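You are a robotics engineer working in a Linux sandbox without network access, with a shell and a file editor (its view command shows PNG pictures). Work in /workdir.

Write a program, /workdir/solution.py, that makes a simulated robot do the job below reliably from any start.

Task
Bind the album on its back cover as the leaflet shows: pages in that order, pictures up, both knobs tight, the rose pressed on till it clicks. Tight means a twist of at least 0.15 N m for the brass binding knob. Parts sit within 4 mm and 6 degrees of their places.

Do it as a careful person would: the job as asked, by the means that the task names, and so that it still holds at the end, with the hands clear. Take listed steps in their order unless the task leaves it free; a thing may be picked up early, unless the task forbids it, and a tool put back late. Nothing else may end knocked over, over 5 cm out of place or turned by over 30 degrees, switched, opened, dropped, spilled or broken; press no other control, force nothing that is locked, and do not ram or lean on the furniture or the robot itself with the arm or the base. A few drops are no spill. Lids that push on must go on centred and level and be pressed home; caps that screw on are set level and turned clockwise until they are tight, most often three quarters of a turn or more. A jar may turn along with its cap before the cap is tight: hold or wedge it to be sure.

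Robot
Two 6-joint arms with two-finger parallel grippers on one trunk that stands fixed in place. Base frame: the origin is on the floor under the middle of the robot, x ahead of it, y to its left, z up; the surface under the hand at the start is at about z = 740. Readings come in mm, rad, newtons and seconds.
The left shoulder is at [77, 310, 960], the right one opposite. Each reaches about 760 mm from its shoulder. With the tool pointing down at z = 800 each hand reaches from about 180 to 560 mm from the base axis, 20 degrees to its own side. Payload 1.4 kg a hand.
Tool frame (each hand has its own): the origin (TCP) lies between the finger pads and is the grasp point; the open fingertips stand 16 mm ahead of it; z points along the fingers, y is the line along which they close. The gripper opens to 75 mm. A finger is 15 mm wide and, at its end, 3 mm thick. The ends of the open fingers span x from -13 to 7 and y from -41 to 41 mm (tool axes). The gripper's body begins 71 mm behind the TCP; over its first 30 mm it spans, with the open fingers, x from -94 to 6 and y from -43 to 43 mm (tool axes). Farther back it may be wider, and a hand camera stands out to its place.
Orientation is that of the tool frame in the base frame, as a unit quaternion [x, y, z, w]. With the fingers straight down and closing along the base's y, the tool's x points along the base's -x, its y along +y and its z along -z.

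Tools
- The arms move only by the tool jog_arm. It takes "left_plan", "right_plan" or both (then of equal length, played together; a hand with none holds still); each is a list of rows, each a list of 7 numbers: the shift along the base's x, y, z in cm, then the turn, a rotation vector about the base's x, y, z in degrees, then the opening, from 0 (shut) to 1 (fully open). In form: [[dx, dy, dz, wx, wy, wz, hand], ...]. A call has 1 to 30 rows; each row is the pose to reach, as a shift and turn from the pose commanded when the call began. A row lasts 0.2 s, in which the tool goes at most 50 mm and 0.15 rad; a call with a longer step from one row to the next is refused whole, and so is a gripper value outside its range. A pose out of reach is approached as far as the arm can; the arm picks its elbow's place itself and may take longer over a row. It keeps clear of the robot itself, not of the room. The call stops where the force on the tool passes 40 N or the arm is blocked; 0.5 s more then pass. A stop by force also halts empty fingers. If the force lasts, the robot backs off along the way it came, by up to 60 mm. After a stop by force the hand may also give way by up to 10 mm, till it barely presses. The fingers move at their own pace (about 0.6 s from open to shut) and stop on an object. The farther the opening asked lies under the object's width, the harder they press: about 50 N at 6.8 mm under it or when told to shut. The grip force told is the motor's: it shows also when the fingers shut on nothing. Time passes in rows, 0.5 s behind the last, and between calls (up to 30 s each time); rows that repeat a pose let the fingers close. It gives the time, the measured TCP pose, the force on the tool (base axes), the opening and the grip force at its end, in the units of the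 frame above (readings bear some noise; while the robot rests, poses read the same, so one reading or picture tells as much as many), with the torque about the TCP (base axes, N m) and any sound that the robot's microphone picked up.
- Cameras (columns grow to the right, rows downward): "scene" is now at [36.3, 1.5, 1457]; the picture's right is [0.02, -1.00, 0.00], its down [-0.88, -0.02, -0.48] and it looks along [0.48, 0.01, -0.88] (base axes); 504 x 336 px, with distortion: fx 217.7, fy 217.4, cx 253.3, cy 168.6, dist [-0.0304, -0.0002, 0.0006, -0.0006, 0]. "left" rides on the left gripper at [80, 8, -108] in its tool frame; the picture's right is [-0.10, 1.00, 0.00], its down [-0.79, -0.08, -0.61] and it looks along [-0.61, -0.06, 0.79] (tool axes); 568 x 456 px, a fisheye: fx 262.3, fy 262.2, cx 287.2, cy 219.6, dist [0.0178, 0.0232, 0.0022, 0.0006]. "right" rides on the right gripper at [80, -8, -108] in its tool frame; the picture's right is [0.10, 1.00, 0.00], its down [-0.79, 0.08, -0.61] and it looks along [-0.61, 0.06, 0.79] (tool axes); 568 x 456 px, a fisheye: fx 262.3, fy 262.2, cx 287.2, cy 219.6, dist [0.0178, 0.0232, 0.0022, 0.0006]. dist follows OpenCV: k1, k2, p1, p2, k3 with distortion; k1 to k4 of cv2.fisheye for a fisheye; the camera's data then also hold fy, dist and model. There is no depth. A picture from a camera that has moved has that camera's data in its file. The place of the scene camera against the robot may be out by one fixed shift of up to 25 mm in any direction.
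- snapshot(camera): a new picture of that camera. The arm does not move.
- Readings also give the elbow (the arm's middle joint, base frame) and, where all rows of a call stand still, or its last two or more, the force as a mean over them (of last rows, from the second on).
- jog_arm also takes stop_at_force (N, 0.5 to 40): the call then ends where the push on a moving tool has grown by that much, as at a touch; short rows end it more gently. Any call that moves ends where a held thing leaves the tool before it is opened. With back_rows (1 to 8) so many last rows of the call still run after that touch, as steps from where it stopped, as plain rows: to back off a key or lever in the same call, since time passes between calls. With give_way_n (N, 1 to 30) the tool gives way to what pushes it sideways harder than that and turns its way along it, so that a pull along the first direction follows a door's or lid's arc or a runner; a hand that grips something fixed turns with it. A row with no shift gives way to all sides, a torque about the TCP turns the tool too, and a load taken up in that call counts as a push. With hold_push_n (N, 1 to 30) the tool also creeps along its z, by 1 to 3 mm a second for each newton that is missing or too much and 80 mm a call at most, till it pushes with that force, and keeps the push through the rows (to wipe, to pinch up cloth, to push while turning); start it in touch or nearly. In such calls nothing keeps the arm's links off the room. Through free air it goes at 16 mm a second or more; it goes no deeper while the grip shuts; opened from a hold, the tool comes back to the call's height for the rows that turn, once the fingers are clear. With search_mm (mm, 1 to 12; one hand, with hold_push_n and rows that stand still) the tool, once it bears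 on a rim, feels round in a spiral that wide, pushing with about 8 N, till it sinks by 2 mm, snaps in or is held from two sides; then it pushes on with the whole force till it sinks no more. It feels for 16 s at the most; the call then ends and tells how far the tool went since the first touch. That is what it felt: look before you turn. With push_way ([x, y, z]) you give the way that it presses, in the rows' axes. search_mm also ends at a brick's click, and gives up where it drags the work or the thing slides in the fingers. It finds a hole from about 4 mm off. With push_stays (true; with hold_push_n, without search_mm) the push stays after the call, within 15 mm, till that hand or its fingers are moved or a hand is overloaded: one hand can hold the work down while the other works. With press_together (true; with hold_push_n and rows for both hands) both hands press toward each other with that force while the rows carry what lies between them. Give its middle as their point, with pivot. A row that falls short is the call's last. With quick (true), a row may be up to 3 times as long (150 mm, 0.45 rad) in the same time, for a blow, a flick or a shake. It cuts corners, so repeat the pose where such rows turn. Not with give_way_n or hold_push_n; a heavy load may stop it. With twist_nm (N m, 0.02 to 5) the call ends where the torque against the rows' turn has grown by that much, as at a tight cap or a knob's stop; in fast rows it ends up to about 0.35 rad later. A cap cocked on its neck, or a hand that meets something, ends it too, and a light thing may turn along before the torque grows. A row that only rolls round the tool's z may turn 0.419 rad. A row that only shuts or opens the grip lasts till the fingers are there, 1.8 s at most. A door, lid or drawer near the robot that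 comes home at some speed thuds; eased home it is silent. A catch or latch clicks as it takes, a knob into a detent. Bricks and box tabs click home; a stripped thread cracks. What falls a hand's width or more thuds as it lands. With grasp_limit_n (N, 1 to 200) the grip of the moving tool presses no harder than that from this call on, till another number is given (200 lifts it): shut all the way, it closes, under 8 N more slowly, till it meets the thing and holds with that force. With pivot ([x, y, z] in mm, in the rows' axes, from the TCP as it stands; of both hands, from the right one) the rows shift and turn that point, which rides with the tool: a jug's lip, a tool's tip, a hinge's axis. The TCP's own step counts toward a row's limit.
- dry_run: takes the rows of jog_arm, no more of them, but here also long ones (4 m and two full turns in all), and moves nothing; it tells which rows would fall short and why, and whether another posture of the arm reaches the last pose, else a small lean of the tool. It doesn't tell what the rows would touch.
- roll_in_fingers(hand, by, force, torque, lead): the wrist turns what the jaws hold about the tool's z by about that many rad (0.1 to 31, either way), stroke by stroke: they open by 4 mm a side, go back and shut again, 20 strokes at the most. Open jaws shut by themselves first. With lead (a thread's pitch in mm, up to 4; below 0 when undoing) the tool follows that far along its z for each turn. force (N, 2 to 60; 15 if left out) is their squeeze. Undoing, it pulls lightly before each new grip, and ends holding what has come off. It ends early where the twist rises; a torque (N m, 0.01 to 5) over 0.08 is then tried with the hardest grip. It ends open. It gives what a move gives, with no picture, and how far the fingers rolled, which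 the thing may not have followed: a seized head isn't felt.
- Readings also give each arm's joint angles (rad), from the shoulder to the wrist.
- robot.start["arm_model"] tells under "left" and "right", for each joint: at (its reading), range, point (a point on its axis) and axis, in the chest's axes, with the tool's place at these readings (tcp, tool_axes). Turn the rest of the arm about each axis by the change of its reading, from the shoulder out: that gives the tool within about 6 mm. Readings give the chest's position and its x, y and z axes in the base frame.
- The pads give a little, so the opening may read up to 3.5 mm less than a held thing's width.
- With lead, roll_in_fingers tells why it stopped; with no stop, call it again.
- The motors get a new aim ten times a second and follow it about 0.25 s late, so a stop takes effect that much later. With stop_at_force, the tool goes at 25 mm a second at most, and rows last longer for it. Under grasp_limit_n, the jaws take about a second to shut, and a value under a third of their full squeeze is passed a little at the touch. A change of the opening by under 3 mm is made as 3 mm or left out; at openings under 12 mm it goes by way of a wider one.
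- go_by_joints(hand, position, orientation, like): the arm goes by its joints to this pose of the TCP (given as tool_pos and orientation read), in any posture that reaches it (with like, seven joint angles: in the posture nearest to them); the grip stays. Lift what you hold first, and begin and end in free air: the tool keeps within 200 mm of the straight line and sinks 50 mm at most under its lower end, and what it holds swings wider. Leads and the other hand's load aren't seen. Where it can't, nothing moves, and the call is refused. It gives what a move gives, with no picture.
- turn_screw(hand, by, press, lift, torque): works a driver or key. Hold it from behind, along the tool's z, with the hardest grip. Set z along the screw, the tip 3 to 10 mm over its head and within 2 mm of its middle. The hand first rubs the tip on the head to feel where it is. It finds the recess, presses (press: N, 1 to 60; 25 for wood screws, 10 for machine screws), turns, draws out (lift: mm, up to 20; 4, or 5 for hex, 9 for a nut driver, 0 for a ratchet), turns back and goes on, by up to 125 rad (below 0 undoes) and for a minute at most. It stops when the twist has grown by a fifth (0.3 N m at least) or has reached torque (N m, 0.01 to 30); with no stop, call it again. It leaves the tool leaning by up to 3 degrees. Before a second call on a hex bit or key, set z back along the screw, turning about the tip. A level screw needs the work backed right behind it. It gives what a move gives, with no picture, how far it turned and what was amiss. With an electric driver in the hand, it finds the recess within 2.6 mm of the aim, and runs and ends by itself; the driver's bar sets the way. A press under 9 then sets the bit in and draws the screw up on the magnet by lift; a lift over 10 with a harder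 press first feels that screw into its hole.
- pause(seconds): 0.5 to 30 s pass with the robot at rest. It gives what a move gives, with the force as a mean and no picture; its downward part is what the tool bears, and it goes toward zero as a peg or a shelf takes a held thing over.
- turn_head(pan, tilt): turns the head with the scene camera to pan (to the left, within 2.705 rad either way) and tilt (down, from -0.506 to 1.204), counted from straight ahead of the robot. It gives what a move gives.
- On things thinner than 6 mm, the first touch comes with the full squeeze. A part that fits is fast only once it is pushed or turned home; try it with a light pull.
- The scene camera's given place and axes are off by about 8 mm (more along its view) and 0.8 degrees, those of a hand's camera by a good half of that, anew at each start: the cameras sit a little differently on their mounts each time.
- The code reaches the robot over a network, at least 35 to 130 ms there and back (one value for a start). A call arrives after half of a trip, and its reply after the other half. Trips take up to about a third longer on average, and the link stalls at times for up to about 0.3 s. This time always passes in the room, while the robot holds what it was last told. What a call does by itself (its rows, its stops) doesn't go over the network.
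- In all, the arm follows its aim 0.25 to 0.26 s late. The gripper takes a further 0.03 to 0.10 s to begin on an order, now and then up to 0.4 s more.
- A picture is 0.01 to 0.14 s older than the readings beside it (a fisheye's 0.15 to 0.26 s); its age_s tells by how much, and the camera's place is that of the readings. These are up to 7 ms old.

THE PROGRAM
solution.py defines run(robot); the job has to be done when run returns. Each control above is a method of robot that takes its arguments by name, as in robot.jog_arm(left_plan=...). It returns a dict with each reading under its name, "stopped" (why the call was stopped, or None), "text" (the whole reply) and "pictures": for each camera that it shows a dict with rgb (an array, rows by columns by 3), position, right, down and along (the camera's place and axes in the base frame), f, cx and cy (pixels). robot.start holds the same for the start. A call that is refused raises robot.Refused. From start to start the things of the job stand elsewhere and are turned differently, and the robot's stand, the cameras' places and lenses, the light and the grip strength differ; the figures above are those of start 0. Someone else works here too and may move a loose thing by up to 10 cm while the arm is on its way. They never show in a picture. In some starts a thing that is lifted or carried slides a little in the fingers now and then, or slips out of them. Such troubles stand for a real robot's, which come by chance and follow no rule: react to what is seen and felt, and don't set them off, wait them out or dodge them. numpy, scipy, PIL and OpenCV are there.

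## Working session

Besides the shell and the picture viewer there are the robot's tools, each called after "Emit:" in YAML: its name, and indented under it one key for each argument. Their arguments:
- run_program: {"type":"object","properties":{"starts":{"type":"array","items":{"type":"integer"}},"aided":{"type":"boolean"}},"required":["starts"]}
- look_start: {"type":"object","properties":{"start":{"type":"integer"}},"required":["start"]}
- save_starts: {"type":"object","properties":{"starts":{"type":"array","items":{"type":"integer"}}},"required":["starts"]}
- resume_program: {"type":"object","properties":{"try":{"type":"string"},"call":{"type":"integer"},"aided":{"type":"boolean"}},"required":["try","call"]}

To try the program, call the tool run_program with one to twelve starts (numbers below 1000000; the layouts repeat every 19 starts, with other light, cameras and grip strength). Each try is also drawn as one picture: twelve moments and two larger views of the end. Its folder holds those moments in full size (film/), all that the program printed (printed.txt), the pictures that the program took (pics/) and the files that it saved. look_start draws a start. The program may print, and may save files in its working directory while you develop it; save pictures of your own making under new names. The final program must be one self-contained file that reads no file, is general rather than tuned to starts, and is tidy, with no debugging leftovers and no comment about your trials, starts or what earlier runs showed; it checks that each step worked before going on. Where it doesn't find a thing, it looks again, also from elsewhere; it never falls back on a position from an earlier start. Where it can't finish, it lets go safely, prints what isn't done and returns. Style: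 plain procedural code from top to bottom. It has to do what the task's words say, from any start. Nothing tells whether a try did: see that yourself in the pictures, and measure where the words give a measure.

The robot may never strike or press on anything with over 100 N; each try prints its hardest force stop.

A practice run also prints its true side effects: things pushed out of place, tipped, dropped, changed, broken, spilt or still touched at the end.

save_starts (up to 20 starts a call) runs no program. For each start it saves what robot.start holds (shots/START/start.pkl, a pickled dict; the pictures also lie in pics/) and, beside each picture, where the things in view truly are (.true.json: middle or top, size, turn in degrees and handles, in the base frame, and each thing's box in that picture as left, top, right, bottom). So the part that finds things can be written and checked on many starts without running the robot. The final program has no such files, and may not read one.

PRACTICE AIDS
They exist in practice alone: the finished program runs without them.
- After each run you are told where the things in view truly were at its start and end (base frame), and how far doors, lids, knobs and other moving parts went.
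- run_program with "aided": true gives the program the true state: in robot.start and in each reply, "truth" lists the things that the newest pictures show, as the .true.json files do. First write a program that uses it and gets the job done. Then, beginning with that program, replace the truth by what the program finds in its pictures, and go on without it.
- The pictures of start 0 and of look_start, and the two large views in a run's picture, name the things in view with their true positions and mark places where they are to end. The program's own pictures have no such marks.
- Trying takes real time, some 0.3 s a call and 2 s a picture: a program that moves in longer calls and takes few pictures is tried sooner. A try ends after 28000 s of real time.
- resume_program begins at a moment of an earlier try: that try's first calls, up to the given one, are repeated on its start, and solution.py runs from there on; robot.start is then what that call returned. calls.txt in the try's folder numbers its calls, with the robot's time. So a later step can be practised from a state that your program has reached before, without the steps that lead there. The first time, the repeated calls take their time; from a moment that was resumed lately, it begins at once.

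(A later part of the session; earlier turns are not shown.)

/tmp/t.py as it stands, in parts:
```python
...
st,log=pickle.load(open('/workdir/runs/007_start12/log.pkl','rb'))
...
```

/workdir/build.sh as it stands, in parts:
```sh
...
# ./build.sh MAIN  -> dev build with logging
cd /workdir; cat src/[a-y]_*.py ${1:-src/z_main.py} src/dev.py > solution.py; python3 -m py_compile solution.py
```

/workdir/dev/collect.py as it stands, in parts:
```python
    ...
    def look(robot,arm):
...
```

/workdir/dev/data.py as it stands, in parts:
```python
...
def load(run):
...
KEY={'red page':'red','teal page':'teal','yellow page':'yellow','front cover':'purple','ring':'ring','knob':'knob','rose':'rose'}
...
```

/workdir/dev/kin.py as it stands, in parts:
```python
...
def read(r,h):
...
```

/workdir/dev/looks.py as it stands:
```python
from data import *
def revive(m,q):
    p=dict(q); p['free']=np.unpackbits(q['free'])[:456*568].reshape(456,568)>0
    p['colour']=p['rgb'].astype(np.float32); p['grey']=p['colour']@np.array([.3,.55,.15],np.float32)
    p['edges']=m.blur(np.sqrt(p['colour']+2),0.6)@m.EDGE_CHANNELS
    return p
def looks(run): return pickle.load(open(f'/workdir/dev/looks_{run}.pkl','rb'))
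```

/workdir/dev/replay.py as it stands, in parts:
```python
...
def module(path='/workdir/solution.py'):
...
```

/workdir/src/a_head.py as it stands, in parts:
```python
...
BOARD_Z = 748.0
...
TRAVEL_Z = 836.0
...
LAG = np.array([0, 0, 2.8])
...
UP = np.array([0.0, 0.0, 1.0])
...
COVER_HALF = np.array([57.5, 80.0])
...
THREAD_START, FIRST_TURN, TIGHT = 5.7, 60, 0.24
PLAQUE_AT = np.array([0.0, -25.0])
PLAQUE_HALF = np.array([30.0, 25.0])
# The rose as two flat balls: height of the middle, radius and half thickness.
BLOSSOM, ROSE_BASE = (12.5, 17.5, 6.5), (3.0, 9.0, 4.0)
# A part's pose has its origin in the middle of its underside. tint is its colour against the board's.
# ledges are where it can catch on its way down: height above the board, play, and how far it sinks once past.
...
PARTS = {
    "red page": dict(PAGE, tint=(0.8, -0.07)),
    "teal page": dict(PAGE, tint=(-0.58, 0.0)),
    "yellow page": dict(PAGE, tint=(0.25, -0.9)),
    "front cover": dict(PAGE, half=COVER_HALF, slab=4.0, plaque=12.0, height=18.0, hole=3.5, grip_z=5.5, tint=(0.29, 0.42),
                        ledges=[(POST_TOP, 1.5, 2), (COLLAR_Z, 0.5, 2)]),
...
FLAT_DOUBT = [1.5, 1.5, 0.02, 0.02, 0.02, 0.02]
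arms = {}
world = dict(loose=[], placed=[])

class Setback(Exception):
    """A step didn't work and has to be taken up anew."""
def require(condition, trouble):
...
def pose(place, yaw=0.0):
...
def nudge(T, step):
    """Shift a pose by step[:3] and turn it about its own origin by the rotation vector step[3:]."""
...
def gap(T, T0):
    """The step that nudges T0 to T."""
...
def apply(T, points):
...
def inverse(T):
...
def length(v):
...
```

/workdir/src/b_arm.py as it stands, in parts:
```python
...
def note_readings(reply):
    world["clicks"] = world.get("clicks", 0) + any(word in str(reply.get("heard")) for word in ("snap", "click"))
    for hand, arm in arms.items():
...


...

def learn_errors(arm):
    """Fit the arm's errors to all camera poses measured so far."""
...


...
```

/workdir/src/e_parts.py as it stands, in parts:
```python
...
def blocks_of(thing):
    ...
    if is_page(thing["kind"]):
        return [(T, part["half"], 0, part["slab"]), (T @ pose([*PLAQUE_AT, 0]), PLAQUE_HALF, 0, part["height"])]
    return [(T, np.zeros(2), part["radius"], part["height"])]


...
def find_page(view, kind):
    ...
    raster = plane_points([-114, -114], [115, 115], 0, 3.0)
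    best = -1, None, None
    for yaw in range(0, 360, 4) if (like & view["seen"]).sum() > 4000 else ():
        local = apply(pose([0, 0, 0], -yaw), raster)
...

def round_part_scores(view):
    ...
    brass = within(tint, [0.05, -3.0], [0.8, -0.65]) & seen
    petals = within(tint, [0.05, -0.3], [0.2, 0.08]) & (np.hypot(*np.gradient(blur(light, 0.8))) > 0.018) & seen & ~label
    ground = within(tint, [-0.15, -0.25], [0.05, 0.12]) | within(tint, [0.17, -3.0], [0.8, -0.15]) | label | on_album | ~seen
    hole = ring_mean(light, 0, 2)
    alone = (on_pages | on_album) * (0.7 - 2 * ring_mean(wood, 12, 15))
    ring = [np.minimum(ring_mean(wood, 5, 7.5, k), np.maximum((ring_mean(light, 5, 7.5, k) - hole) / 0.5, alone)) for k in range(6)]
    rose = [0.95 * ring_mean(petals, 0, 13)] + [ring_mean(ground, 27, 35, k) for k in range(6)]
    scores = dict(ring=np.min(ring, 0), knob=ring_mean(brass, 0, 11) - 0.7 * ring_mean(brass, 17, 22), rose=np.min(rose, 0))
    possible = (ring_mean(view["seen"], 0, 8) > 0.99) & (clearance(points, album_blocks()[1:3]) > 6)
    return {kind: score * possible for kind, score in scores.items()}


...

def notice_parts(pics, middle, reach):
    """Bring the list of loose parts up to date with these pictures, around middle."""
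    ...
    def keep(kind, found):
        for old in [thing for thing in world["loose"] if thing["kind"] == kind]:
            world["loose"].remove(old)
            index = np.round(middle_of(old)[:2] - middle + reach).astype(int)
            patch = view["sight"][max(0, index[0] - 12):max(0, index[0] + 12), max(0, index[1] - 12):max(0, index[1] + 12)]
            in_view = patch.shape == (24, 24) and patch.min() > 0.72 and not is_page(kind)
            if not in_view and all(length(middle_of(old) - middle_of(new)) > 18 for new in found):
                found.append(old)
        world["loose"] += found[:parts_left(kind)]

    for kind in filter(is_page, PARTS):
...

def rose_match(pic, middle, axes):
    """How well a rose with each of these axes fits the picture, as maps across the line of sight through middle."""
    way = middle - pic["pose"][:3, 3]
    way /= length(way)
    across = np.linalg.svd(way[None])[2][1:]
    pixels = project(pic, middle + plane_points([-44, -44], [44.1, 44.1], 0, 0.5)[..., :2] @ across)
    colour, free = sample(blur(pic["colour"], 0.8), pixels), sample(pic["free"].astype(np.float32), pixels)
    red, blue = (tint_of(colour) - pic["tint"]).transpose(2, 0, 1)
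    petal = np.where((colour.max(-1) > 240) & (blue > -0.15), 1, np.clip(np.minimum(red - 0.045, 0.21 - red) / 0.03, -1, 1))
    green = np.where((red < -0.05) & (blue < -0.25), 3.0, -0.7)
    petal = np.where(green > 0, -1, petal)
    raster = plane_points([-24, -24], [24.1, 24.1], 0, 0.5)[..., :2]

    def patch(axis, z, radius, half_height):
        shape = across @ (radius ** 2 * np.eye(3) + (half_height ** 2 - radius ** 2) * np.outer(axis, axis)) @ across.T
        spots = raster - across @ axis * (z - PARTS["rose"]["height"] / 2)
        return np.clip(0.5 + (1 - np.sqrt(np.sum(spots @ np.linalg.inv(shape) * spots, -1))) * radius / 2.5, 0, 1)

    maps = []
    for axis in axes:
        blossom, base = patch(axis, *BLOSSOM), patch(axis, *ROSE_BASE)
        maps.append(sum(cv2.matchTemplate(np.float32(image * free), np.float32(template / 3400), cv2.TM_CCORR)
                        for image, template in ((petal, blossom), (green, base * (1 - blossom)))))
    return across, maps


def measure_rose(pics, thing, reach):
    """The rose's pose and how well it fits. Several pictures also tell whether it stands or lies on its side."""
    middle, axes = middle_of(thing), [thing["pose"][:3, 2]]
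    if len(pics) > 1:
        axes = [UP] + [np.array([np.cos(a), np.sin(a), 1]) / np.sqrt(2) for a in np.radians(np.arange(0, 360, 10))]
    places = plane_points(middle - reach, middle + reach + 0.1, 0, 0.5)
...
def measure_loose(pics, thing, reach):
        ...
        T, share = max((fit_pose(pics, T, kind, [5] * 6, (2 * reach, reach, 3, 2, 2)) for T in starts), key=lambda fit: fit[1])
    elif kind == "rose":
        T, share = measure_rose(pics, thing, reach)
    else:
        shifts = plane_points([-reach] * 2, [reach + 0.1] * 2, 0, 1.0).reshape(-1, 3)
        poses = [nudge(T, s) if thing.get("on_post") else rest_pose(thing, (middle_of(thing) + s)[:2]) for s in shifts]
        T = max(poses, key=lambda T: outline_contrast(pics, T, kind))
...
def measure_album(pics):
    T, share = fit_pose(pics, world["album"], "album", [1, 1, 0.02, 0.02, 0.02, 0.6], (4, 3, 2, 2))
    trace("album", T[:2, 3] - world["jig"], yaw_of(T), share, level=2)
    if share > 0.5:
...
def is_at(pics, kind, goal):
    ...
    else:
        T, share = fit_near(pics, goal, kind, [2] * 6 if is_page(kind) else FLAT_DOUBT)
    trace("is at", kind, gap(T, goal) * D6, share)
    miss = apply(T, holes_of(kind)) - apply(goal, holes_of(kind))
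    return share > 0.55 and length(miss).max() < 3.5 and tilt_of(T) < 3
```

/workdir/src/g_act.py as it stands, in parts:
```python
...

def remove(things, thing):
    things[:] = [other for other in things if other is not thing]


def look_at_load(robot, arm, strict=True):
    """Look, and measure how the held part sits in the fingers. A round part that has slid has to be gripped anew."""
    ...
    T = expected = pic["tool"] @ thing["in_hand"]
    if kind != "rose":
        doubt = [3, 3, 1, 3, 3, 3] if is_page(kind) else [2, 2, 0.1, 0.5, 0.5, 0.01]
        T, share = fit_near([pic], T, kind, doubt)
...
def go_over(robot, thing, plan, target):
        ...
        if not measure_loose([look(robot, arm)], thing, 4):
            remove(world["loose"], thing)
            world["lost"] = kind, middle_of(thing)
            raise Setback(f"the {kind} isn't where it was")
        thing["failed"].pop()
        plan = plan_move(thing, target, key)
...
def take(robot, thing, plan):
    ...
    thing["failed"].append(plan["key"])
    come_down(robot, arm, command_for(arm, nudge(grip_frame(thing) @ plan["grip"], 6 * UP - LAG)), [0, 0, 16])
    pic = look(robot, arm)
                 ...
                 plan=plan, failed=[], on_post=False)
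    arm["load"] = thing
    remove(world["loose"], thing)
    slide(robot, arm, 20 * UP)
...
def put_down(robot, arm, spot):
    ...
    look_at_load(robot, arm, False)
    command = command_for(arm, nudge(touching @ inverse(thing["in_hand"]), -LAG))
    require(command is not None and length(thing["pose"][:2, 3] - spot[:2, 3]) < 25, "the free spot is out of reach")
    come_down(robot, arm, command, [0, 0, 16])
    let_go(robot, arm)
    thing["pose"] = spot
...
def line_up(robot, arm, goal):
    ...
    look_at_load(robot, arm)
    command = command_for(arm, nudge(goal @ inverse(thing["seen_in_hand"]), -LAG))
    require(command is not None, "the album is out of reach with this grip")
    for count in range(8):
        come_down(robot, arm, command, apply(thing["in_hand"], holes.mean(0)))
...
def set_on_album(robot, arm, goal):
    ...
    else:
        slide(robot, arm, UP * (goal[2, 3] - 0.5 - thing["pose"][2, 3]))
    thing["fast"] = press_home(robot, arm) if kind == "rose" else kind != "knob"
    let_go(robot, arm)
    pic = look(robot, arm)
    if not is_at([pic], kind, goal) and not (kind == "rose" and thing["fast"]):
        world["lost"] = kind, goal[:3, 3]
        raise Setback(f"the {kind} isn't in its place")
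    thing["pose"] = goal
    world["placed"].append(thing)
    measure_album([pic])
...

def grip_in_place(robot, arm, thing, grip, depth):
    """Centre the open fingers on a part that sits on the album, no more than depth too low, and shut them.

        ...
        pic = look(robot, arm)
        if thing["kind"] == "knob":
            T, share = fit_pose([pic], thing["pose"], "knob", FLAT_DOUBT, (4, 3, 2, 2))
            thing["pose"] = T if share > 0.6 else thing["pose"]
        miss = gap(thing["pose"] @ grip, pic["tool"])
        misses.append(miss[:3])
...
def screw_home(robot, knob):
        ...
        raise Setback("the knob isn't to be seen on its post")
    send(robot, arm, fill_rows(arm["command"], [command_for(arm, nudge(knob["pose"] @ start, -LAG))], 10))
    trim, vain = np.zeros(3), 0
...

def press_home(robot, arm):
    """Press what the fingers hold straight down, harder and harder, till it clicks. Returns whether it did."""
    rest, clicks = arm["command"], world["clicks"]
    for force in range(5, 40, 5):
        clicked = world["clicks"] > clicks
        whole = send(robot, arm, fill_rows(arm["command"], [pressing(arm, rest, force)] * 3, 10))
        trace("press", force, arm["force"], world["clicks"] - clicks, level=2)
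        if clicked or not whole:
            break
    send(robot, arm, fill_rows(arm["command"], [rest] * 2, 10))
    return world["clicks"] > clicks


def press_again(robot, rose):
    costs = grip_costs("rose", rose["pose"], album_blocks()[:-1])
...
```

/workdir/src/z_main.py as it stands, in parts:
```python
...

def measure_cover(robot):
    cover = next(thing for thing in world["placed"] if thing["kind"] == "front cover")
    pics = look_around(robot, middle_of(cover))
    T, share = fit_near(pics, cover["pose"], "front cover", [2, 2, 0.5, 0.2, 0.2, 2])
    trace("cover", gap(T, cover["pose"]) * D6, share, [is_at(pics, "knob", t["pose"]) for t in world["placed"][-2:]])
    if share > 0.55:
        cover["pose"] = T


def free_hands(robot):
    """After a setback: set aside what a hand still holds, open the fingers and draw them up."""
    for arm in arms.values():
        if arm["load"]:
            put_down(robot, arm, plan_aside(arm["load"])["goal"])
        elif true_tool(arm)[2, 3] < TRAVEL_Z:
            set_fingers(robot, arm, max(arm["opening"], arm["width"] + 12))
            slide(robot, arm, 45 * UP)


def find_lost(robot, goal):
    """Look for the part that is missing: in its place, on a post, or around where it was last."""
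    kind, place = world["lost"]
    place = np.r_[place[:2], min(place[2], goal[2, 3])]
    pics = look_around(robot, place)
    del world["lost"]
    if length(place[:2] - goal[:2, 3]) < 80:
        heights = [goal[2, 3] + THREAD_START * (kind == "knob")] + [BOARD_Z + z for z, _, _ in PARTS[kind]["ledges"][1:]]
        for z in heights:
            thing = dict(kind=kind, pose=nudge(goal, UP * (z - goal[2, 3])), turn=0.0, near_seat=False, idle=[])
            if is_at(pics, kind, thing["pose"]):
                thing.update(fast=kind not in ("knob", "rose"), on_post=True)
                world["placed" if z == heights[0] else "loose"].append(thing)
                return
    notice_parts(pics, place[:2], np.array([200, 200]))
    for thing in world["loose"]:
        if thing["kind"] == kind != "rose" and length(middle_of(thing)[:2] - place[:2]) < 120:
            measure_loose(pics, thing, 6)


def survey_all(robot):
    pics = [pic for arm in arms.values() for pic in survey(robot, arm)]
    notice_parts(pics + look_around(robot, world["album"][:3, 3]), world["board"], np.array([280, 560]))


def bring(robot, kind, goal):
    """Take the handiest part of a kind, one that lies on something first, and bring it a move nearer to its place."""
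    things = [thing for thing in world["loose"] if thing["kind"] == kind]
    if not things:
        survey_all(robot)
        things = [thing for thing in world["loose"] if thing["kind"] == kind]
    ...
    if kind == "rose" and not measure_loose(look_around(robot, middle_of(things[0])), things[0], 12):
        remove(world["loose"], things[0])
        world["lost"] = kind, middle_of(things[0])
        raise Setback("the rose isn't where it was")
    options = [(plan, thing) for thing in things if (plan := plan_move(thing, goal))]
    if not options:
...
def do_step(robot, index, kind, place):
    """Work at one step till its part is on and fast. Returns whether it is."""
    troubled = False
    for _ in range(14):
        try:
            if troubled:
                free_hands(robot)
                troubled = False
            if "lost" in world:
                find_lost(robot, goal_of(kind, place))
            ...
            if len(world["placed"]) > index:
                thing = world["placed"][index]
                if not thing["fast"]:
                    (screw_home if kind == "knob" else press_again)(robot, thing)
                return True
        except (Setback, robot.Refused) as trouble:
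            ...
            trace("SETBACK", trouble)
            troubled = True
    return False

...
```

View /workdir/pics/a.png

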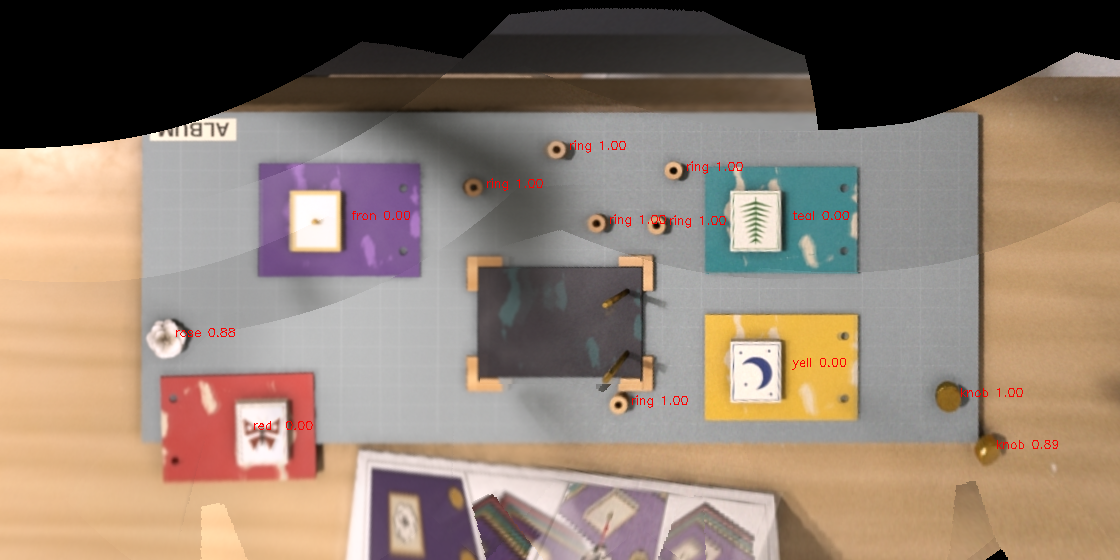

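```bash
cd /workdir && python3 - <<'E'
import re
def sub(path, old, new, n=1):
    s=open(path).read(); assert s.count(old)>=1, (path, old[:60]); assert n!=1 or s.count(old)==1,(path,old[:60],s.count(old)); open(path,'w').write(s.replace(old,new))
A,B,E,F,G,Z='src/a_head.py','src/b_arm.py','src/e_parts.py','src/f_plan.py','src/g_act.py','src/z_main.py'
sub(A,'''# The rose as two flat balls: height of the middle, radius and half thickness.
BLOSSOM, ROSE_BASE = (12.5, 17.5, 6.5), (3.0, 9.0, 4.0)
''','''STUD_RADIUS = 2.5
# The rose as flat balls: height of the middle, radius and half thickness.
BLOSSOM, ROSE_HEART, ROSE_BASE = (12.7, 19.0, 7.7), (15.0, 6.0, 3.0), (2.8, 7.5, 4.0)
PETAL_TINT, PETAL_SPREAD = np.array([0.11, -0.07]), np.array([0.075, 0.15])
''')
sub(A,'world = dict(loose=[], placed=[])','world = dict(loose=[], placed=[], mirages=[], clicked=False)')
sub(B,'''    world["clicks"] = world.get("clicks", 0) + any(word in str(reply.get("heard")) for word in ("snap", "click"))''',
'''    world["clicked"] |= any(word in str(reply.get("heard")) for word in ("snap", "click"))''')
sub(B,'''def learn_errors(arm):''','''def reach_for(arm, T):
    command = command_for(arm, T)
    require(command is not None, "a pose is out of reach")
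    return command


def learn_errors(arm):''')
sub(E,'''        return [(T, part["half"], 0, part["slab"]), (T @ pose([*PLAQUE_AT, 0]), PLAQUE_HALF, 0, part["height"])]
''','''        plaque = T @ pose([*PLAQUE_AT, 0])
        blocks = [(T, part["half"], 0, part["slab"]), (plaque, PLAQUE_HALF, 0, part["plaque"])]
        return blocks + [(plaque, np.zeros(2), STUD_RADIUS, part["height"])] * (thing["kind"] == "front cover")
''')
sub(E,'''    petals = within(tint, [0.05, -0.3], [0.2, 0.08]) & (np.hypot(*np.gradient(blur(light, 0.8))) > 0.018) & seen & ~label
''','''    petals = within(tint, [0.05, -0.3], [0.2, 0.08]) | (view["colour"][..., 1] > 235) & within(tint, [-0.1, -0.12], [0.2, 0.2])
    petals &= (np.hypot(*np.gradient(blur(light, 0.8))) > 0.018) & seen & ~label
''')
sub(E,'''    alone = (on_pages | on_album) * (0.7 - 2 * ring_mean(wood, 12, 15))
''','''    on_cover = box_distance(points[..., :2] - world["album"][:2, 3], COVER_HALF) < -7
    alone = (on_pages | on_cover) * (0.7 - 2 * ring_mean(wood, 12, 15))
''')
sub(E,'''    possible = (ring_mean(view["seen"], 0, 8) > 0.99) & (clearance(points, album_blocks()[1:3]) > 6)
    return {kind: score * possible for kind, score in scores.items()}
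''','''    possible = (ring_mean(view["seen"], 0, 8) > 0.99) & (clearance(points, album_blocks()[1:3]) > 6) & (off_board(points) < 130)
    doubt = sum(0.2 * (length((points - place)[..., :2]) < 12) for place in world["mirages"])
    return {kind: score * possible - doubt for kind, score in scores.items()}
''')
sub(E,'''        for old in [thing for thing in world["loose"] if thing["kind"] == kind]:
            world["loose"].remove(old)
            index = np.round(middle_of(old)[:2] - middle + reach).astype(int)
            patch = view["sight"][max(0, index[0] - 12):max(0, index[0] + 12), max(0, index[1] - 12):max(0, index[1] + 12)]
            in_view = patch.shape == (24, 24) and patch.min() > 0.72 and not is_page(kind)
            if not in_view and all(length(middle_of(old) - middle_of(new)) > 18 for new in found):
                found.append(old)
        world["loose"] += found[:parts_left(kind)]
''','''        unseen = []
        for old in [thing for thing in world["loose"] if thing["kind"] == kind]:
            remove(world["loose"], old)
            index = np.round(middle_of(old)[:2] - middle + reach).astype(int)
            patch = view["sight"][max(0, index[0] - 12):max(0, index[0] + 12), max(0, index[1] - 12):max(0, index[1] + 12)]
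            in_view = patch.shape == (24, 24) and patch.min() > 0.72 and not is_page(kind)
            if not in_view and all(length(middle_of(old) - middle_of(new)) > 18 for new in found):
                unseen.append(old)
        world["loose"] += (found + unseen if is_page(kind) else unseen + found)[:parts_left(kind)]
''')
sub(E,'''def notice_parts(pics, middle, reach):''','''def remove(things, thing):
    things[:] = [other for other in things if other is not thing]


def notice_parts(pics, middle, reach):''')
s=open(E).read()
a=s.index('def rose_match'); b=s.index('def measure_rose')
s=s[:a]+'''def rose_match(pic, middle, axes):
    """How well a rose with each of these axes fits the picture, as maps across the line of sight through middle."""
    way = middle - pic["pose"][:3, 3]
    way /= length(way)
    across = np.linalg.svd(way[None])[2][1:]
    pixels = project(pic, middle + plane_points([-48, -48], [48.1, 48.1], 0, 0.5)[..., :2] @ across)
    colour, free = sample(blur(pic["colour"], 0.8), pixels), sample(pic["free"].astype(np.float32), pixels)
    tint = tint_of(colour) - pic["tint"]
    unfaded = np.clip((262 - colour.max(-1, keepdims=True)) / 35, 0, 1)
    petal = np.clip(1 - length((tint - unfaded * PETAL_TINT) / PETAL_SPREAD), -1, 1)
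    yellow = np.clip((blur(tint[..., 1], 12) - blur(tint[..., 1], 3)) / 0.06, -1, 1)
    green = within(tint, [-3, -3], [-0.05, -0.25]) - 0.15
    raster = plane_points([-28, -28], [28.1, 28.1], 0, 0.5)[..., :2]

    def patch(axis, z, radius, half_height):
        shape = across @ (radius ** 2 * np.eye(3) + (half_height ** 2 - radius ** 2) * np.outer(axis, axis)) @ across.T
        spots = raster - across @ axis * (z - PARTS["rose"]["height"] / 2)
        return np.clip(0.5 + (1 - np.sqrt(np.sum(spots @ np.linalg.inv(shape) * spots, -1))) * radius / 2.5, 0, 1)

    maps = []
    for axis in axes:
        blossom = patch(axis, *BLOSSOM)
        heart = patch(axis, *ROSE_HEART) * np.clip((-way @ axis - 0.3) / 0.3, 0, 1)
        inside, around = blossom - heart, patch(axis, *np.add(BLOSSOM, [0, 7, 7])) - blossom
        layers = ((petal, inside / inside.sum() - around / around.sum()), (yellow, heart / 1000),
                  (green, patch(axis, *ROSE_BASE) * (1 - blossom) / 750))
        maps.append(sum(cv2.matchTemplate(np.float32(image * free), np.float32(shape), cv2.TM_CCORR) for image, shape in layers))
    return across, maps


'''+s[b:]
open(E,'w').write(s)
sub(E,'''    best = -1, None, None
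    for k, axis in enumerate(axes):''','''    best = 0, middle, axes[0]
    for k, axis in enumerate(axes if pics else []):''')
sub(E,'''    T, share = fit_pose(pics, world["album"], "album", [1, 1, 0.02, 0.02, 0.02, 0.6], (4, 3, 2, 2))
''','''    T, share = fit_near(pics, world["album"], "album", [1.2, 1.2, 0.02, 0.02, 0.02, 0.7])
''')
sub(E,'''    if kind == "rose":
        T, share = measure_rose(pics[-1:], dict(kind=kind, pose=goal), 6)
    else:
        T, share = fit_near(pics, goal, kind, [2] * 6 if is_page(kind) else FLAT_DOUBT)
''','''    T, share = fit_near(pics, goal, kind, [2] * 6 if is_page(kind) else FLAT_DOUBT)
''')
sub(E,'length(miss).max() < 3.5 and tilt_of(T) < 3','length(miss).max() < (4 if is_page(kind) else 6) and tilt_of(T) < 3')

sub(G,'''def remove(things, thing):
    things[:] = [other for other in things if other is not thing]
''','''def give_up_on(thing):
    """A listed part isn't there: it has been moved, or it was something else."""
    remove(world["loose"], thing)
    world["lost"] = thing["kind"], middle_of(thing)
    world["mirages"].append(middle_of(thing))
    raise Setback(f"the {thing['kind']} isn't where it was")


def rose_has_slid(pic, T):
    """Whether the held rose has left the pose T, by a shift or by a turn between the pads."""
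    middle, axis = middle_of(dict(kind="rose", pose=T)), T[:3, 2]
    axes = [Rotation.from_rotvec(turn * pic["tool"][:3, 1]).apply(axis) for turn in (0, -0.7, 0.7)]
    fits = [measure_rose([pic], dict(kind="rose", pose=axis_pose(middle, axis, "rose")), 6) for axis in axes]
    trace("held rose", gap(fits[0][0], T)[:3], [round(float(f[1]), 2) for f in fits], level=2)
    return length(gap(fits[0][0], T)[:3]) > 3.5 or max(share for _, share in fits) > fits[0][1] + 0.12
''')
sub(G,'''    if kind != "rose":
        doubt = [3, 3, 1''','''    if kind == "rose":
        require(not (strict and rose_has_slid(pic, T)), "the rose slid in the fingers")
    else:
        doubt = [3, 3, 1''')
sub(G,'''            remove(world["loose"], thing)
            world["lost"] = kind, middle_of(thing)
            raise Setback(f"the {kind} isn't where it was")
''','''            give_up_on(thing)
''')
sub(G,'come_down(robot, arm, command_for(arm, nudge(grip_frame','come_down(robot, arm, reach_for(arm, nudge(grip_frame')
sub(G,'''    arm["load"] = thing
    remove(world["loose"], thing)''','''    arm["load"], world["clicked"] = thing, False
    remove(world["loose"], thing)''')
sub(G,'''    command = command_for(arm, nudge(touching @ inverse(thing["in_hand"]), -LAG))
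    require(command is not None and length(thing["pose"][:2, 3] - spot[:2, 3]) < 25, "the free spot is out of reach")
    come_down(robot, arm, command, [0, 0, 16])
''','''    require(length(thing["pose"][:2, 3] - spot[:2, 3]) < 25, "the way to the free spot is blocked")
    come_down(robot, arm, reach_for(arm, nudge(touching @ inverse(thing["in_hand"]), -LAG)), [0, 0, 16])
''')
sub(G,'''    command = command_for(arm, nudge(goal @ inverse(thing["seen_in_hand"]), -LAG))
    require(command is not None, "the album is out of reach with this grip")
''','''    command = reach_for(arm, nudge(goal @ inverse(thing["seen_in_hand"]), -LAG))
''')
sub(G,'''        slide(robot, arm, UP * (goal[2, 3] - 0.5 - thing["pose"][2, 3]))
    thing["fast"] = press_home(robot, arm) if kind == "rose" else kind != "knob"
    let_go(robot, arm)
    pic = look(robot, arm)
    if not is_at([pic], kind, goal) and not (kind == "rose" and thing["fast"]):
        world["lost"] = kind, goal[:3, 3]
        raise Setback(f"the {kind} isn't in its place")
    thing["pose"] = goal
''','''        slide(robot, arm, UP * (goal[2, 3] + 0.8 - thing["pose"][2, 3]))
    if kind == "rose":
        press_home(robot, arm)
    let_go(robot, arm)
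    pic = look(robot, arm)
    if kind != "rose" and not is_at([pic], kind, goal):
        world["lost"] = kind, goal[:3, 3]
        raise Setback(f"the {kind} isn't in its place")
    thing.update(pose=goal, fast=kind != "knob")
''')
sub(G,'[command_for(arm, nudge(knob["pose"] @ start, -LAG))], 10)','[reach_for(arm, nudge(knob["pose"] @ start, -LAG))], 10)')
s=open(G).read()
s=s[:s.index('def press_home')]+'''def press_home(robot, arm):
    """Press the held rose straight down, harder and harder, till one step after its click."""
    rest = arm["command"]
    for force in range(5, 40, 5):
        clicked = world["clicked"]
        whole = send(robot, arm, fill_rows(arm["command"], [pressing(arm, rest, force)] * 3, 10))
        trace("press", force, arm["force"], world["clicked"], level=2)
        if clicked or not whole:
            break
    send(robot, arm, fill_rows(arm["command"], [rest] * 2, 10))
    require(world["clicked"], "the rose doesn't click")


'''
s=s.replace('''def grip_in_place(robot, arm, thing, grip, depth):
    """Centre the open fingers on a part that sits on the album, no more than depth too low, and shut them.''','''def grip_in_place(robot, arm, knob, grip, depth):
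    """Centre the open fingers on a knob that sits on its post, no more than depth too low, and shut them.''')
s=s.replace('''        if thing["kind"] == "knob":
            T, share = fit_pose([pic], thing["pose"], "knob", FLAT_DOUBT, (4, 3, 2, 2))
            thing["pose"] = T if share > 0.6 else thing["pose"]
        miss = gap(thing["pose"] @ grip, pic["tool"])''','''        T, share = fit_pose([pic], knob["pose"], "knob", FLAT_DOUBT, (4, 3, 2, 2))
        knob["pose"] = T if share > 0.6 else knob["pose"]
        miss = gap(knob["pose"] @ grip, pic["tool"])''')
open(G,'w').write(s)

sub(Z,'''def measure_cover(robot):
    cover = next(thing for thing in world["placed"] if thing["kind"] == "front cover")
    pics = look_around(robot, middle_of(cover))
    T, share = fit_near(pics, cover["pose"], "front cover", [2, 2, 0.5, 0.2, 0.2, 2])
    trace("cover", gap(T, cover["pose"]) * D6, share, [is_at(pics, "knob", t["pose"]) for t in world["placed"][-2:]])
    if share > 0.55:
        cover["pose"] = T
''','''def check_album(robot):
    """Measure the album anew, and its front cover once that is on."""
    pics = look_around(robot, world["album"][:3, 3] + 25 * UP)
    measure_album(pics)
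    for cover in (thing for thing in world["placed"] if thing["kind"] == "front cover"):
        T, share = fit_near(pics, cover["pose"], "front cover", [2, 2, 0.5, 0.2, 0.2, 2])
        trace("cover", gap(T, cover["pose"]) * D6, share)
        if share > 0.55:
            cover["pose"] = T
''')
s=open(Z).read()
a=s.index('def free_hands'); b=s.index('def bring')
s=s[:a]+'''def free_hands(robot):
    """After a setback: set aside what a hand still holds, open the fingers and draw them up."""
    for arm in arms.values():
        if arm["load"] and arm["load"]["kind"] == "rose" and world["clicked"]:
            world["lost"], arm["load"] = ("rose", middle_of(arm["load"])), None
        if arm["load"]:
            put_down(robot, arm, plan_aside(arm["load"])["goal"])
        elif true_tool(arm)[2, 3] < TRAVEL_Z:
            set_fingers(robot, arm, max(arm["opening"], arm["width"] + 12))
            slide(robot, arm, 45 * UP)


def find_in_place(pics, kind, goal):
    """List the missing part if the pictures show it in its place, or caught on its way there. Returns whether they do."""
    if kind == "rose":
        rose = dict(kind=kind, pose=goal, fast=True)
        found = measure_loose(pics, rose, 14)
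        if found:
            world["placed" if world["clicked"] and length(gap(rose["pose"], goal)[:2]) < 4 else "loose"].append(rose)
        return found
    heights = [goal[2, 3] + THREAD_START * (kind == "knob")] + [BOARD_Z + z for z, _, _ in PARTS[kind]["ledges"][1:]]
    for z in heights:
        thing = dict(kind=kind, pose=nudge(goal, UP * (z - goal[2, 3])), turn=0.0, near_seat=False, idle=[])
        if is_at(pics, kind, thing["pose"]):
            thing.update(fast=kind != "knob", on_post=True)
            world["placed" if z == heights[0] else "loose"].append(thing)
            return True
    return False


def find_lost(robot, goal):
    """Look for the part that is missing: in its place, on a post, or around where it was last."""
    kind, place = world["lost"]
    pics = look_around(robot, np.r_[place[:2], min(place[2], goal[2, 3])])
    del world["lost"]
    if not pics or length(place[:2] - goal[:2, 3]) < 80 and find_in_place(pics, kind, goal):
        return
    notice_parts(pics, place[:2], np.array([200, 200]))
    for thing in world["loose"]:
        if thing["kind"] == kind != "rose" and length(middle_of(thing)[:2] - place[:2]) < 120:
            measure_loose(pics, thing, 6)


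def survey_all(robot):
    world["mirages"].clear()
    pics = [pic for arm in arms.values() for pic in survey(robot, arm)]
    notice_parts(pics + look_around(robot, world["album"][:3, 3]), world["board"], np.array([280, 560]))


'''+s[b:]
open(Z,'w').write(s)
sub(Z,'''        remove(world["loose"], things[0])
        world["lost"] = kind, middle_of(things[0])
        raise Setback("the rose isn't where it was")
''','''        give_up_on(things[0])
''')
sub(Z,'''    troubled = False
    for _ in range(14):
        try:
            if troubled:
                free_hands(robot)
                troubled = False
''','''    unsure = kind == "rose"
    for _ in range(14):
        try:
            if unsure:
                free_hands(robot)
                check_album(robot)
                unsure = False
''')
sub(Z,'''                thing = world["placed"][index]
                if not thing["fast"]:
                    (screw_home if kind == "knob" else press_again)(robot, thing)
''','''                if not world["placed"][index]["fast"]:
                    screw_home(robot, world["placed"][index])
''')
sub(Z,'''            troubled = True
''','''            unsure = True
''')
sub(Z,'''            measure_cover(robot)
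''','')
E
./build.sh && cd dev && sed -i 's/^if len(sys.argv)<2.*$//' t42.py && python3 t42.py | cut -c1-170 | grep -v "^   " | grep -E "all|tilt"
```

```text
027_start24 0 t45 all [ 1.  -1.4  0. ] [-0.   -0.71  0.71] 0.96
027_start34 2 t0 all [-0.4  0.5  0. ] [0. 0. 1.] 1.27 [0° 0.6 1.27] [0° 0.6 1.28]
030_start24 8 t45 all [ 0.1 -0.7  0. ] [-0.   -0.71  0.71] 1.22 [0° 1.5 1.04] [0° 0.3 1.28] [0° 0.5 1.31] [0° 0.1 1.50]
030_start24 19 t45 all [ 0.3 -0.4  0. ] [-0.   -0.71  0.71] 1.37 [7° 0.8 1.30] [0° 0.6 1.46]
030_start24 30 t45 all [ 0.8  0.8 -1. ] [0.12 0.7  0.71] 0.89
030_start30 55 t0 all [0.1 0.  0. ] [0. 0. 1.] 1.23 [0° 0.0 1.15] [0° 0.1 1.33]
030_start31 60 t0 all [ 0.5 -0.4  0. ] [0. 0. 1.] 1.27 [0° 0.6 1.28]
030_start37 64 t45 all [-0.2 -1.2  0. ] [-0.12 -0.7   0.71] 1.18 [0° 1.1 1.30] [7° 1.2 1.11]
030_start37 71 t0 all [ 0.3 -0.4  0. ] [0. 0. 1.] 1.37 [0° 0.7 1.36] [0° 0.4 1.37]
007_start0 83 t0 all [0.1 0.3 0. ] [0. 0. 1.] 1.50 [0° 0.3 1.50]
007_start12 86 t0 all [0. 0. 0.] [0. 0. 1.] 1.01 [0° 0.5 0.95]
007_start5 90 t45 all [ 0.2 -0.7  0. ] [-0.   -0.71  0.71] 1.29 [0° 0.4 1.41]
007_start18 94 t45 all [-0.4 -1.2  0. ] [-0.12 -0.7   0.71] 1.20 [0° 1.0 1.24]
023 98 t0 all [-0.5  0.   0. ] [0. 0. 1.] 1.44 [0° 0.7 1.44] [0° 0.4 1.43] [0° 0.6 1.43]
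tilt 0 rms 0.91 max 2.4 minscore 0.75
tilt 1 rms 1.37 max 3.1 minscore 0.83
```

```bash
cd /workdir && cd dev && cat > t48.py <<'E'
from looks import *
import sys,collections
m=module(); rng=np.random.default_rng(0)
for run in sys.argv[1:]:
    w,L=looks(run); m.world.update(w); m.world['loose']=[]; m.world['placed']=[]
    pics=[revive(m,q) for q in L if not q['loose']]
    m.notice_parts(pics,w['board'],np.array([280,560])); print(run,[t[7:] for t in m.TRACE[-3:]]); del pics
    todo=list(m.steps()); neg=collections.defaultdict(list); pos=collections.defaultdict(list); rose=[]; held=[]
    for q in L:
        if q['album'] is None or not q['loose'] and not q['placed'] and not q['load']: continue
        m.world.update(album=q['album'],placed=q['placed'],loose=q['loose']); n=len(q['placed'])
        p=None
        if q['load'] and q['load']['kind']=='rose':
            p=revive(m,q); r=m.rose_has_slid(p,p['tool']@q['load']['in_hand']); held.append(m.TRACE[-1][17:]+' '+str(r))
        if n>=len(todo): continue
        kind,place=todo[n]; goal=q['album']@m.pose(place); d=goal[:3,3]-q['pose'][:3,3]
        if m.length(d)>260 or -d[2]/m.length(d)<0.7: continue
        p=p or revive(m,q); u,v=np.round(m.project(p,goal[:3,3])).astype(int)
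        if not(30<u<538 and 30<v<426 and p['free'][v,u]): continue
        if q['load'] and m.length(m.middle_of(dict(q['load'],pose=p['tool']@q['load']['in_hand']))[:2]-goal[:2,3])<40: continue
        there=[t for t in q['truth'] if KEY[kind] in t['name'] and m.length(t['centre']-goal[:3,3]-[0,0,5])<12]
        if kind=='rose':
            if not [t for t in q['truth'] if 'rose' in t['name'] and m.length(t['centre']-goal[:3,3])<40]: rose.append(round(float(m.measure_rose([p],dict(kind=kind,pose=goal),14)[1]),2))
            continue
        g=m.nudge(goal,m.UP*m.THREAD_START*(kind=='knob'))
        r=m.is_at([p],kind,g); sh=float(m.TRACE[-1].split()[-1])
        (pos if there else neg)[kind].append((sh,bool(r),q['call']))
    print('  neg',{k:(len(v),max(v),sum(x[1] for x in v)) for k,v in neg.items()})
    print('  pos',{k:(len(v),min(v)[0],sum(not x[1] for x in v)) for k,v in pos.items()},'plaque',rose)
    for h in held: print('   ',h)
E
export OMP_NUM_THREADS=1; (python3 t48.py 030_start24 030_start26 027_start19 027_start34 > /tmp/a.txt 2>&1 &); python3 t48.py 030_start37 030_start30 030_start31 030_start19 2>&1 | cut -c1-260; sleep 20; cut -c1-260 /tmp/a.txt
```

```text
030_start37 ['ring [1.0, 1.0, 1.0] rest 0.45', 'knob [1.0, 1.0] rest 0.39', 'rose [0.92] rest 0.74']
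  neg {'ring': (5, (0.37, False, 110), 0), 'knob': (21, (0.23, False, 445), 0)}
  pos {'red page': (1, 0.92, 0), 'ring': (7, 0.23, 1), 'teal page': (1, 0.94, 0), 'yellow page': (1, 0.94, 0), 'front cover': (1, 0.96, 0), 'knob': (2, 0.69, 0)} plaque [0.96, 1.01, 1.01, 0.95, 0.93, 0.66, 0.68, 0.94, 1.03, 0.94, 0.7, 0.86, 1.01, 0.95, 1.01, 1
    [-1.81  0.13  0.  ] [0.61, 0.03, 0.33] False
    [ 1.92 -1.92  0.  ] [0.73, 0.1, 0.44] False
    [ 0.56 -1.33  0.  ] [1.05, 0.97, 0.36] False
    [-0.24 -0.32  0.  ] [0.87, 0.87, 0.21] False
    [-0.84  0.09 -0.  ] [0.83, 0.67, 0.21] False
    [-1.46 -1.07  0.  ] [0.86, 0.66, 0.23] False
    [-0.29 -0.47 -0.  ] [0.86, 0.65, 0.22] False
030_start30 ['ring [1.0, 1.0, 1.0, 1.0, 1.0] rest 0.43', 'knob [1.0, 1.0] rest 0.11', 'rose [0.89] rest 0.45']
  neg {'knob': (20, (0.29, False, 385), 0)}
  pos {'ring': (7, 0.52, 1), 'teal page': (1, 0.94, 0), 'yellow page': (1, 0.94, 0), 'front cover': (1, 0.97, 0), 'knob': (2, 0.96, 0)} plaque [0.84, 0.86, 0.87, 0.86, 0.74, 0.8, 0.83]
    [ 1.6  -0.44  0.  ] [0.64, 0.44, 0.61] False
    [ 0.44  0.47 -0.  ] [0.79, 0.7, 0.75] False
    [1.25 1.75 0.  ] [0.81, 0.54, 0.78] False
    [ 1.5   1.75 -0.  ] [0.7, 0.41, 0.66] False
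    [1.55 2.1  0.  ] [0.61, 0.35, 0.57] False
    [1.59 2.05 0.  ] [0.63, 0.38, 0.59] False
    [1.5  2.06 0.  ] [0.65, 0.39, 0.61] False
    [1.57 2.19 0.  ] [0.67, 0.39, 0.64] False
    [1.5  2.07 0.  ] [0.67, 0.37, 0.63] False
    [ 1.58  2.56 -0.  ] [0.61, 0.36, 0.57] False
    [ 1.47  1.87 -0.  ] [0.64, 0.4, 0.6] False
    [ 1.5   2.06 -0.  ] [0.65, 0.37, 0.61] False
    [ 1.74  2.07 -0.  ] [0.54, 0.33, 0.5] False
030_start31 ['ring [1.0, 1.0, 1.0, 1.0] rest 0.43', 'knob [0.99, 0.7] rest 0.03', 'rose [0.88] rest 0.35']
  neg {'knob': (19, (0.17, False, 305), 0)}
  pos {'ring': (6, 0.77, 0), 'teal page': (1, 0.87, 0), 'yellow page': (1, 0.92, 0), 'front cover': (1, 0.89, 0), 'knob': (2, 0.71, 0)} plaque [0.82, 0.87, 0.95, 0.84, 0.84, 0.9]
    [ 0.57 -1.    0.  ] [0.66, 0.32, 0.71] False
    [ 0.46  0.18 -0.  ] [0.95, 0.34, 1.0] False
    [ 2.   -0.32 -0.  ] [0.88, 0.25, 0.93] False
    [ 1.77 -0.33  0.  ] [0.83, 0.14, 0.87] False
    [ 2.3 -0.7  0. ] [0.78, 0.04, 0.83] False
030_start19 ['ring [1.0, 1.0, 1.0, 1.0, 1.0, 1.0] rest 0.35', 'knob [1.0, 1.0] rest 0.11', 'rose [0.9] rest 0.4']
  neg {'ring': (2, (0.23, False, 106), 0)}
  pos {'red page': (1, 0.92, 0), 'ring': (42, 0.37, 24), 'teal page': (1, 0.97, 0)} plaque []
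030_start24 ['ring [1.0, 1.0] rest 0.5', 'knob [1.0, 0.94] rest 0.65', 'rose [0.7] rest 0.47']
  neg {'knob': (13, (0.33, False, 361), 0)}
  pos {'red page': (1, 0.96, 0), 'ring': (5, 0.77, 0), 'teal page': (1, 0.94, 0), 'yellow page': (1, 0.97, 0), 'front cover': (1, 0.97, 0), 'knob': (2, 0.81, 0)} plaque [0.68, 0.76, 0.82]
    [-0.36 -2.58 -0.  ] [0.77, 1.15, 0.41] True
    [-1.    1.65 -0.  ] [0.74, 0.92, 0.5] True
    [ 1.    5.81 -0.  ] [0.63, 0.84, 0.24] True
    [1.   5.92 0.  ] [0.59, 0.8, 0.23] True
    [1.5  5.92 0.  ] [0.64, 0.78, 0.23] True
    [1.75 6.   0.  ] [0.61, 0.84, 0.18] True
030_start26 ['ring [1.0, 1.0, 1.0, 1.0, 1.0, 1.0] rest 0.47', 'knob [1.0, 0.89] rest 0.06', 'rose [0.88] rest 0.47']
  neg {'knob': (16, (0.31, False, 347), 0)}
  pos {'ring': (6, 0.77, 0), 'teal page': (1, 0.95, 0), 'yellow page': (1, 0.96, 0), 'front cover': (1, 0.94, 0), 'knob': (2, 0.77, 0)} plaque [0.9, 0.84, 0.84, 0.83, 0.88, 0.84, 0.84, 0.82, 0.84, 0.83, 0.78, 0.83, 0.85, 0.84, 0.74, 0.82, 0.74, 0.86, 0.7]
027_start19 ['ring [1.0, 1.0, 1.0, 1.0, 1.0, 1.0] rest 0.48', 'knob [1.0, 1.0] rest 0.1', 'rose [0.89] rest 0.35']
  neg {'red page': (3, (0.45, False, 50), 0), 'ring': (1, (0.28, False, 116), 0), 'knob': (82, (0.5, False, 905), 0)}
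  pos {'red page': (1, 0.95, 0), 'ring': (6, 0.75, 0), 'teal page': (1, 0.94, 0), 'yellow page': (4, 0.89, 0), 'front cover': (1, 0.97, 0), 'knob': (1, 0.94, 0)} plaque []
027_start34 ['ring [1.0, 1.0, 1.0, 1.0] rest 0.41', 'knob [0.97] rest 0.34', 'rose [0.73] rest 0.41']
  neg {'ring': (2, (0.3, False, 89), 0), 'knob': (26, (0.21, False, 471), 0)}
  pos {'ring': (4, 0.78, 0), 'teal page': (1, 0.96, 0), 'yellow page': (3, 0.9, 0), 'knob': (2, 0.96, 0)} plaque [0.63, 0.87, 0.7, 0.79, 0.94, 0.84, 0.88, 0.98, 0.8, 0.69, 0.79, 0.82, 0.88, 0.75, 0.79, 0.91, 0.82, 0.72, 0.69, 0.8, 0.84, 0.87, 0.71, 0.76, 0.88,
    [ 1.56 -1.74 -0.  ] [0.62, 0.57, 0.63] False
    [ 1.53 -0.27 -0.  ] [0.96, 0.49, 0.65] False
    [ 0.54  3.39 -0.  ] [0.64, 0.62, 0.47] False
    [0.71 3.21 0.  ] [0.64, 0.57, 0.46] False
    [0.64 2.86 0.  ] [0.65, 0.62, 0.48] False
    [2.44 0.44 0.  ] [0.56, 0.44, 0.41] False
```

```bash
cd /workdir && for r in 030_start30 030_start31 030_start37 027_start34; do echo $r; n=$(grep -n "STEP rose" runs/$r/trace.txt | tail -1 | cut -d: -f1); tail -n +$n runs/$r/trace.txt | grep -E "measured|shut|peck|press|SETB" | cut -c1-120; done; cd dev; cat > t49.py <<'E'
from looks import *
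import sys
m=module()
def tex(p,c):
    way=c-p['pose'][:3,3]; way/=m.length(way); ac=np.linalg.svd(way[None])[2][1:]
    g=m.plane_points([-16,-16],[16.1,16.1],0,0.5)[...,:2]
    im=m.blur(np.log(m.sample(p['grey'],m.project(p,c+g@ac))+10),1.5)
    e=np.abs(im-m.blur(im,5)); sel=(m.length(g)<14)&(m.length(g)>5)
    return np.percentile(e[sel],[30,50])*100
D=pickle.load(open('rose2.pkl','rb'))
P=np.array([tex(revive(m,o['q']),o['c']+[0,0,3]) for o in D]); print('rose',np.percentile(P,[0,5,20,50],axis=0).T, np.argsort(P[:,1])[:6]); del D
for run in ('030_start37','030_start26','030_start24','027_start34'):
    w,L=looks(run); N=[]
    for q in L:
        if q['album'] is None or len(q['placed'])<10 or q['load']: continue
        c=m.apply(q['album'],[0,-25,49+6]); d=c-q['pose'][:3,3]
        if m.length(d)>260 or -d[2]/m.length(d)<0.7 or [t for t in q['truth'] if 'rose' in t['name'] and m.length(t['centre']-c)<40]: continue
        p=revive(m,q); u,v=np.round(m.project(p,c)).astype(int)
        if 30<u<538 and 30<v<426 and p['free'][v-15:v+15,u-15:u+15].all(): N.append(tex(p,c))
    print(run,len(N),np.percentile(N,[50,80,100],axis=0).T)
E
python3 t49.py
```

```text
030_start30
[660 1047s] measured rose [ 400.26 -193.7   748.  ] 0.0 0.0 0.75
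[662 1050s] measured rose [ 401.01 -193.34  748.  ] 0.0 0.0 0.68
[665 1052s] shut [ 2.23  1.37  1.    0.03 -0.62 -0.36] [ 0.07 -0.21  0.88] 34.2
[675 1064s] peck 0 52.62 [-0.11  0.41] -0.19 0.39 [2.5 1.9 0.2]
[677 1065s] peck 0 52.83 [-0.22  0.4 ] -0.22 0.25 [0.7 0.9 0. ]
[679 1067s] peck 0 54.5 [-0.31  0.1 ] -0.17 0.5 [0.6 0.2 0.8]
[681 1068s] peck 0 55.27 [ 1.33 -1.21] -0.23 0.45 [0.2 0.8 1.2]
[683 1070s] peck 0 54.58 [ 2.1  -1.41] -0.27 0.66 [0.8 1.2 3.1]
[685 1072s] peck 0 54.63 [-0.26 -3.68] -0.24 0.84 [0.4 1.  1.6]
[687 1073s] peck 0 54.47 [ 1.  -2.1] -0.25 0.14 [ 1.8  1.9 -0.5]
[689 1075s] peck 0 53.27 [1.53 0.18] -0.19 0.39 [0.4 0.9 0.4]
[691 1077s] peck 0 50.31 [0.4  0.31] -0.17 0.46 [-1.2 -0.9  0.3]
[693 1080s] press 5 [-0.37 -0.11  5.06] 0
[694 1082s] press 10 [-1.43 -1.99 10.71] 1
[695 1084s] press 15 [-4.27 -4.77 18.29] 1
030_start31
[553 927s] measured rose [ 516.64 -184.02  748.  ] 0.0 0.0 0.72
[555 929s] measured rose [ 518.14 -184.02  748.  ] 0.0 0.0 0.71
[558 932s] shut [-1.16  0.51 -1.85 -0.44  0.03  0.  ] [ 0.08 -0.4   0.94] 33.9
[568 943s] peck 0 52.07 [0.53 0.79] -0.18 0.08 [-1.  -2.2  0. ]
[570 946s] press 5 [ 0.15 -0.29  6.64] 0
[571 947s] press 10 [-1.8  -2.92 12.51] 1
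[572 949s] press 15 [-3.85 -5.54 19.52] 1
030_start37
[706 1123s] measured rose [ 450.63 -196.71  748.  ] 0.0 0.0 1.01
[708 1126s] measured rose [ 450.52 -197.21  748.  ] 0.0 0.0 0.94
[711 1129s] shut [-1.15  0.14 -1.13 -0.28  0.34 -0.01] [0.13 0.18 1.2 ] 33.1
[721 1140s] peck 0 50.42 [-0.26 -0.3 ] -0.03 0.1 [-0.5 -0.5  0.1]
[723 1142s] press 5 [0.45 0.52 6.38] 1
[724 1144s] press 10 [ 0.29  0.01 11.77] 1
027_start34
[695 1080s] measured rose [ 589.29 -341.35  748.  ] 0.0 0.0 0.8
[697 1082s] measured rose [ 590.65 -341.6   748.  ] 0.0 0.0 0.69
[700 1085s] shut [-1.25 -0.02 -1.69  0.02  0.15  0.  ] [-0.59 -0.25  0.19] 33.3
[712 1098s] peck 0 49.7 [-0.16 -0.08] -0.02 0.07 [-4.1 -0.6  1.9]
[714 1101s] press 5 [-1.13 -1.24  6.23] 1
[715 1103s] press 10 [-2.46 -2.32 12.4 ] 1
rose [[1.73 2.35 3.56 5.57]
 [2.54 3.86 5.82 9.45]] [20 22 14 61 11 58]
030_start37 24 [[0.17 0.18 0.6 ]
 [0.48 0.51 1.79]]
030_start26 21 [[0.16 0.21 0.69]
 [0.31 0.44 1.65]]
030_start24 4 [[0.68 0.94 1.05]
 [1.64 1.9  2.18]]
027_start34 30 [[0.17 0.22 0.57]
 [0.44 0.52 1.4 ]]
```

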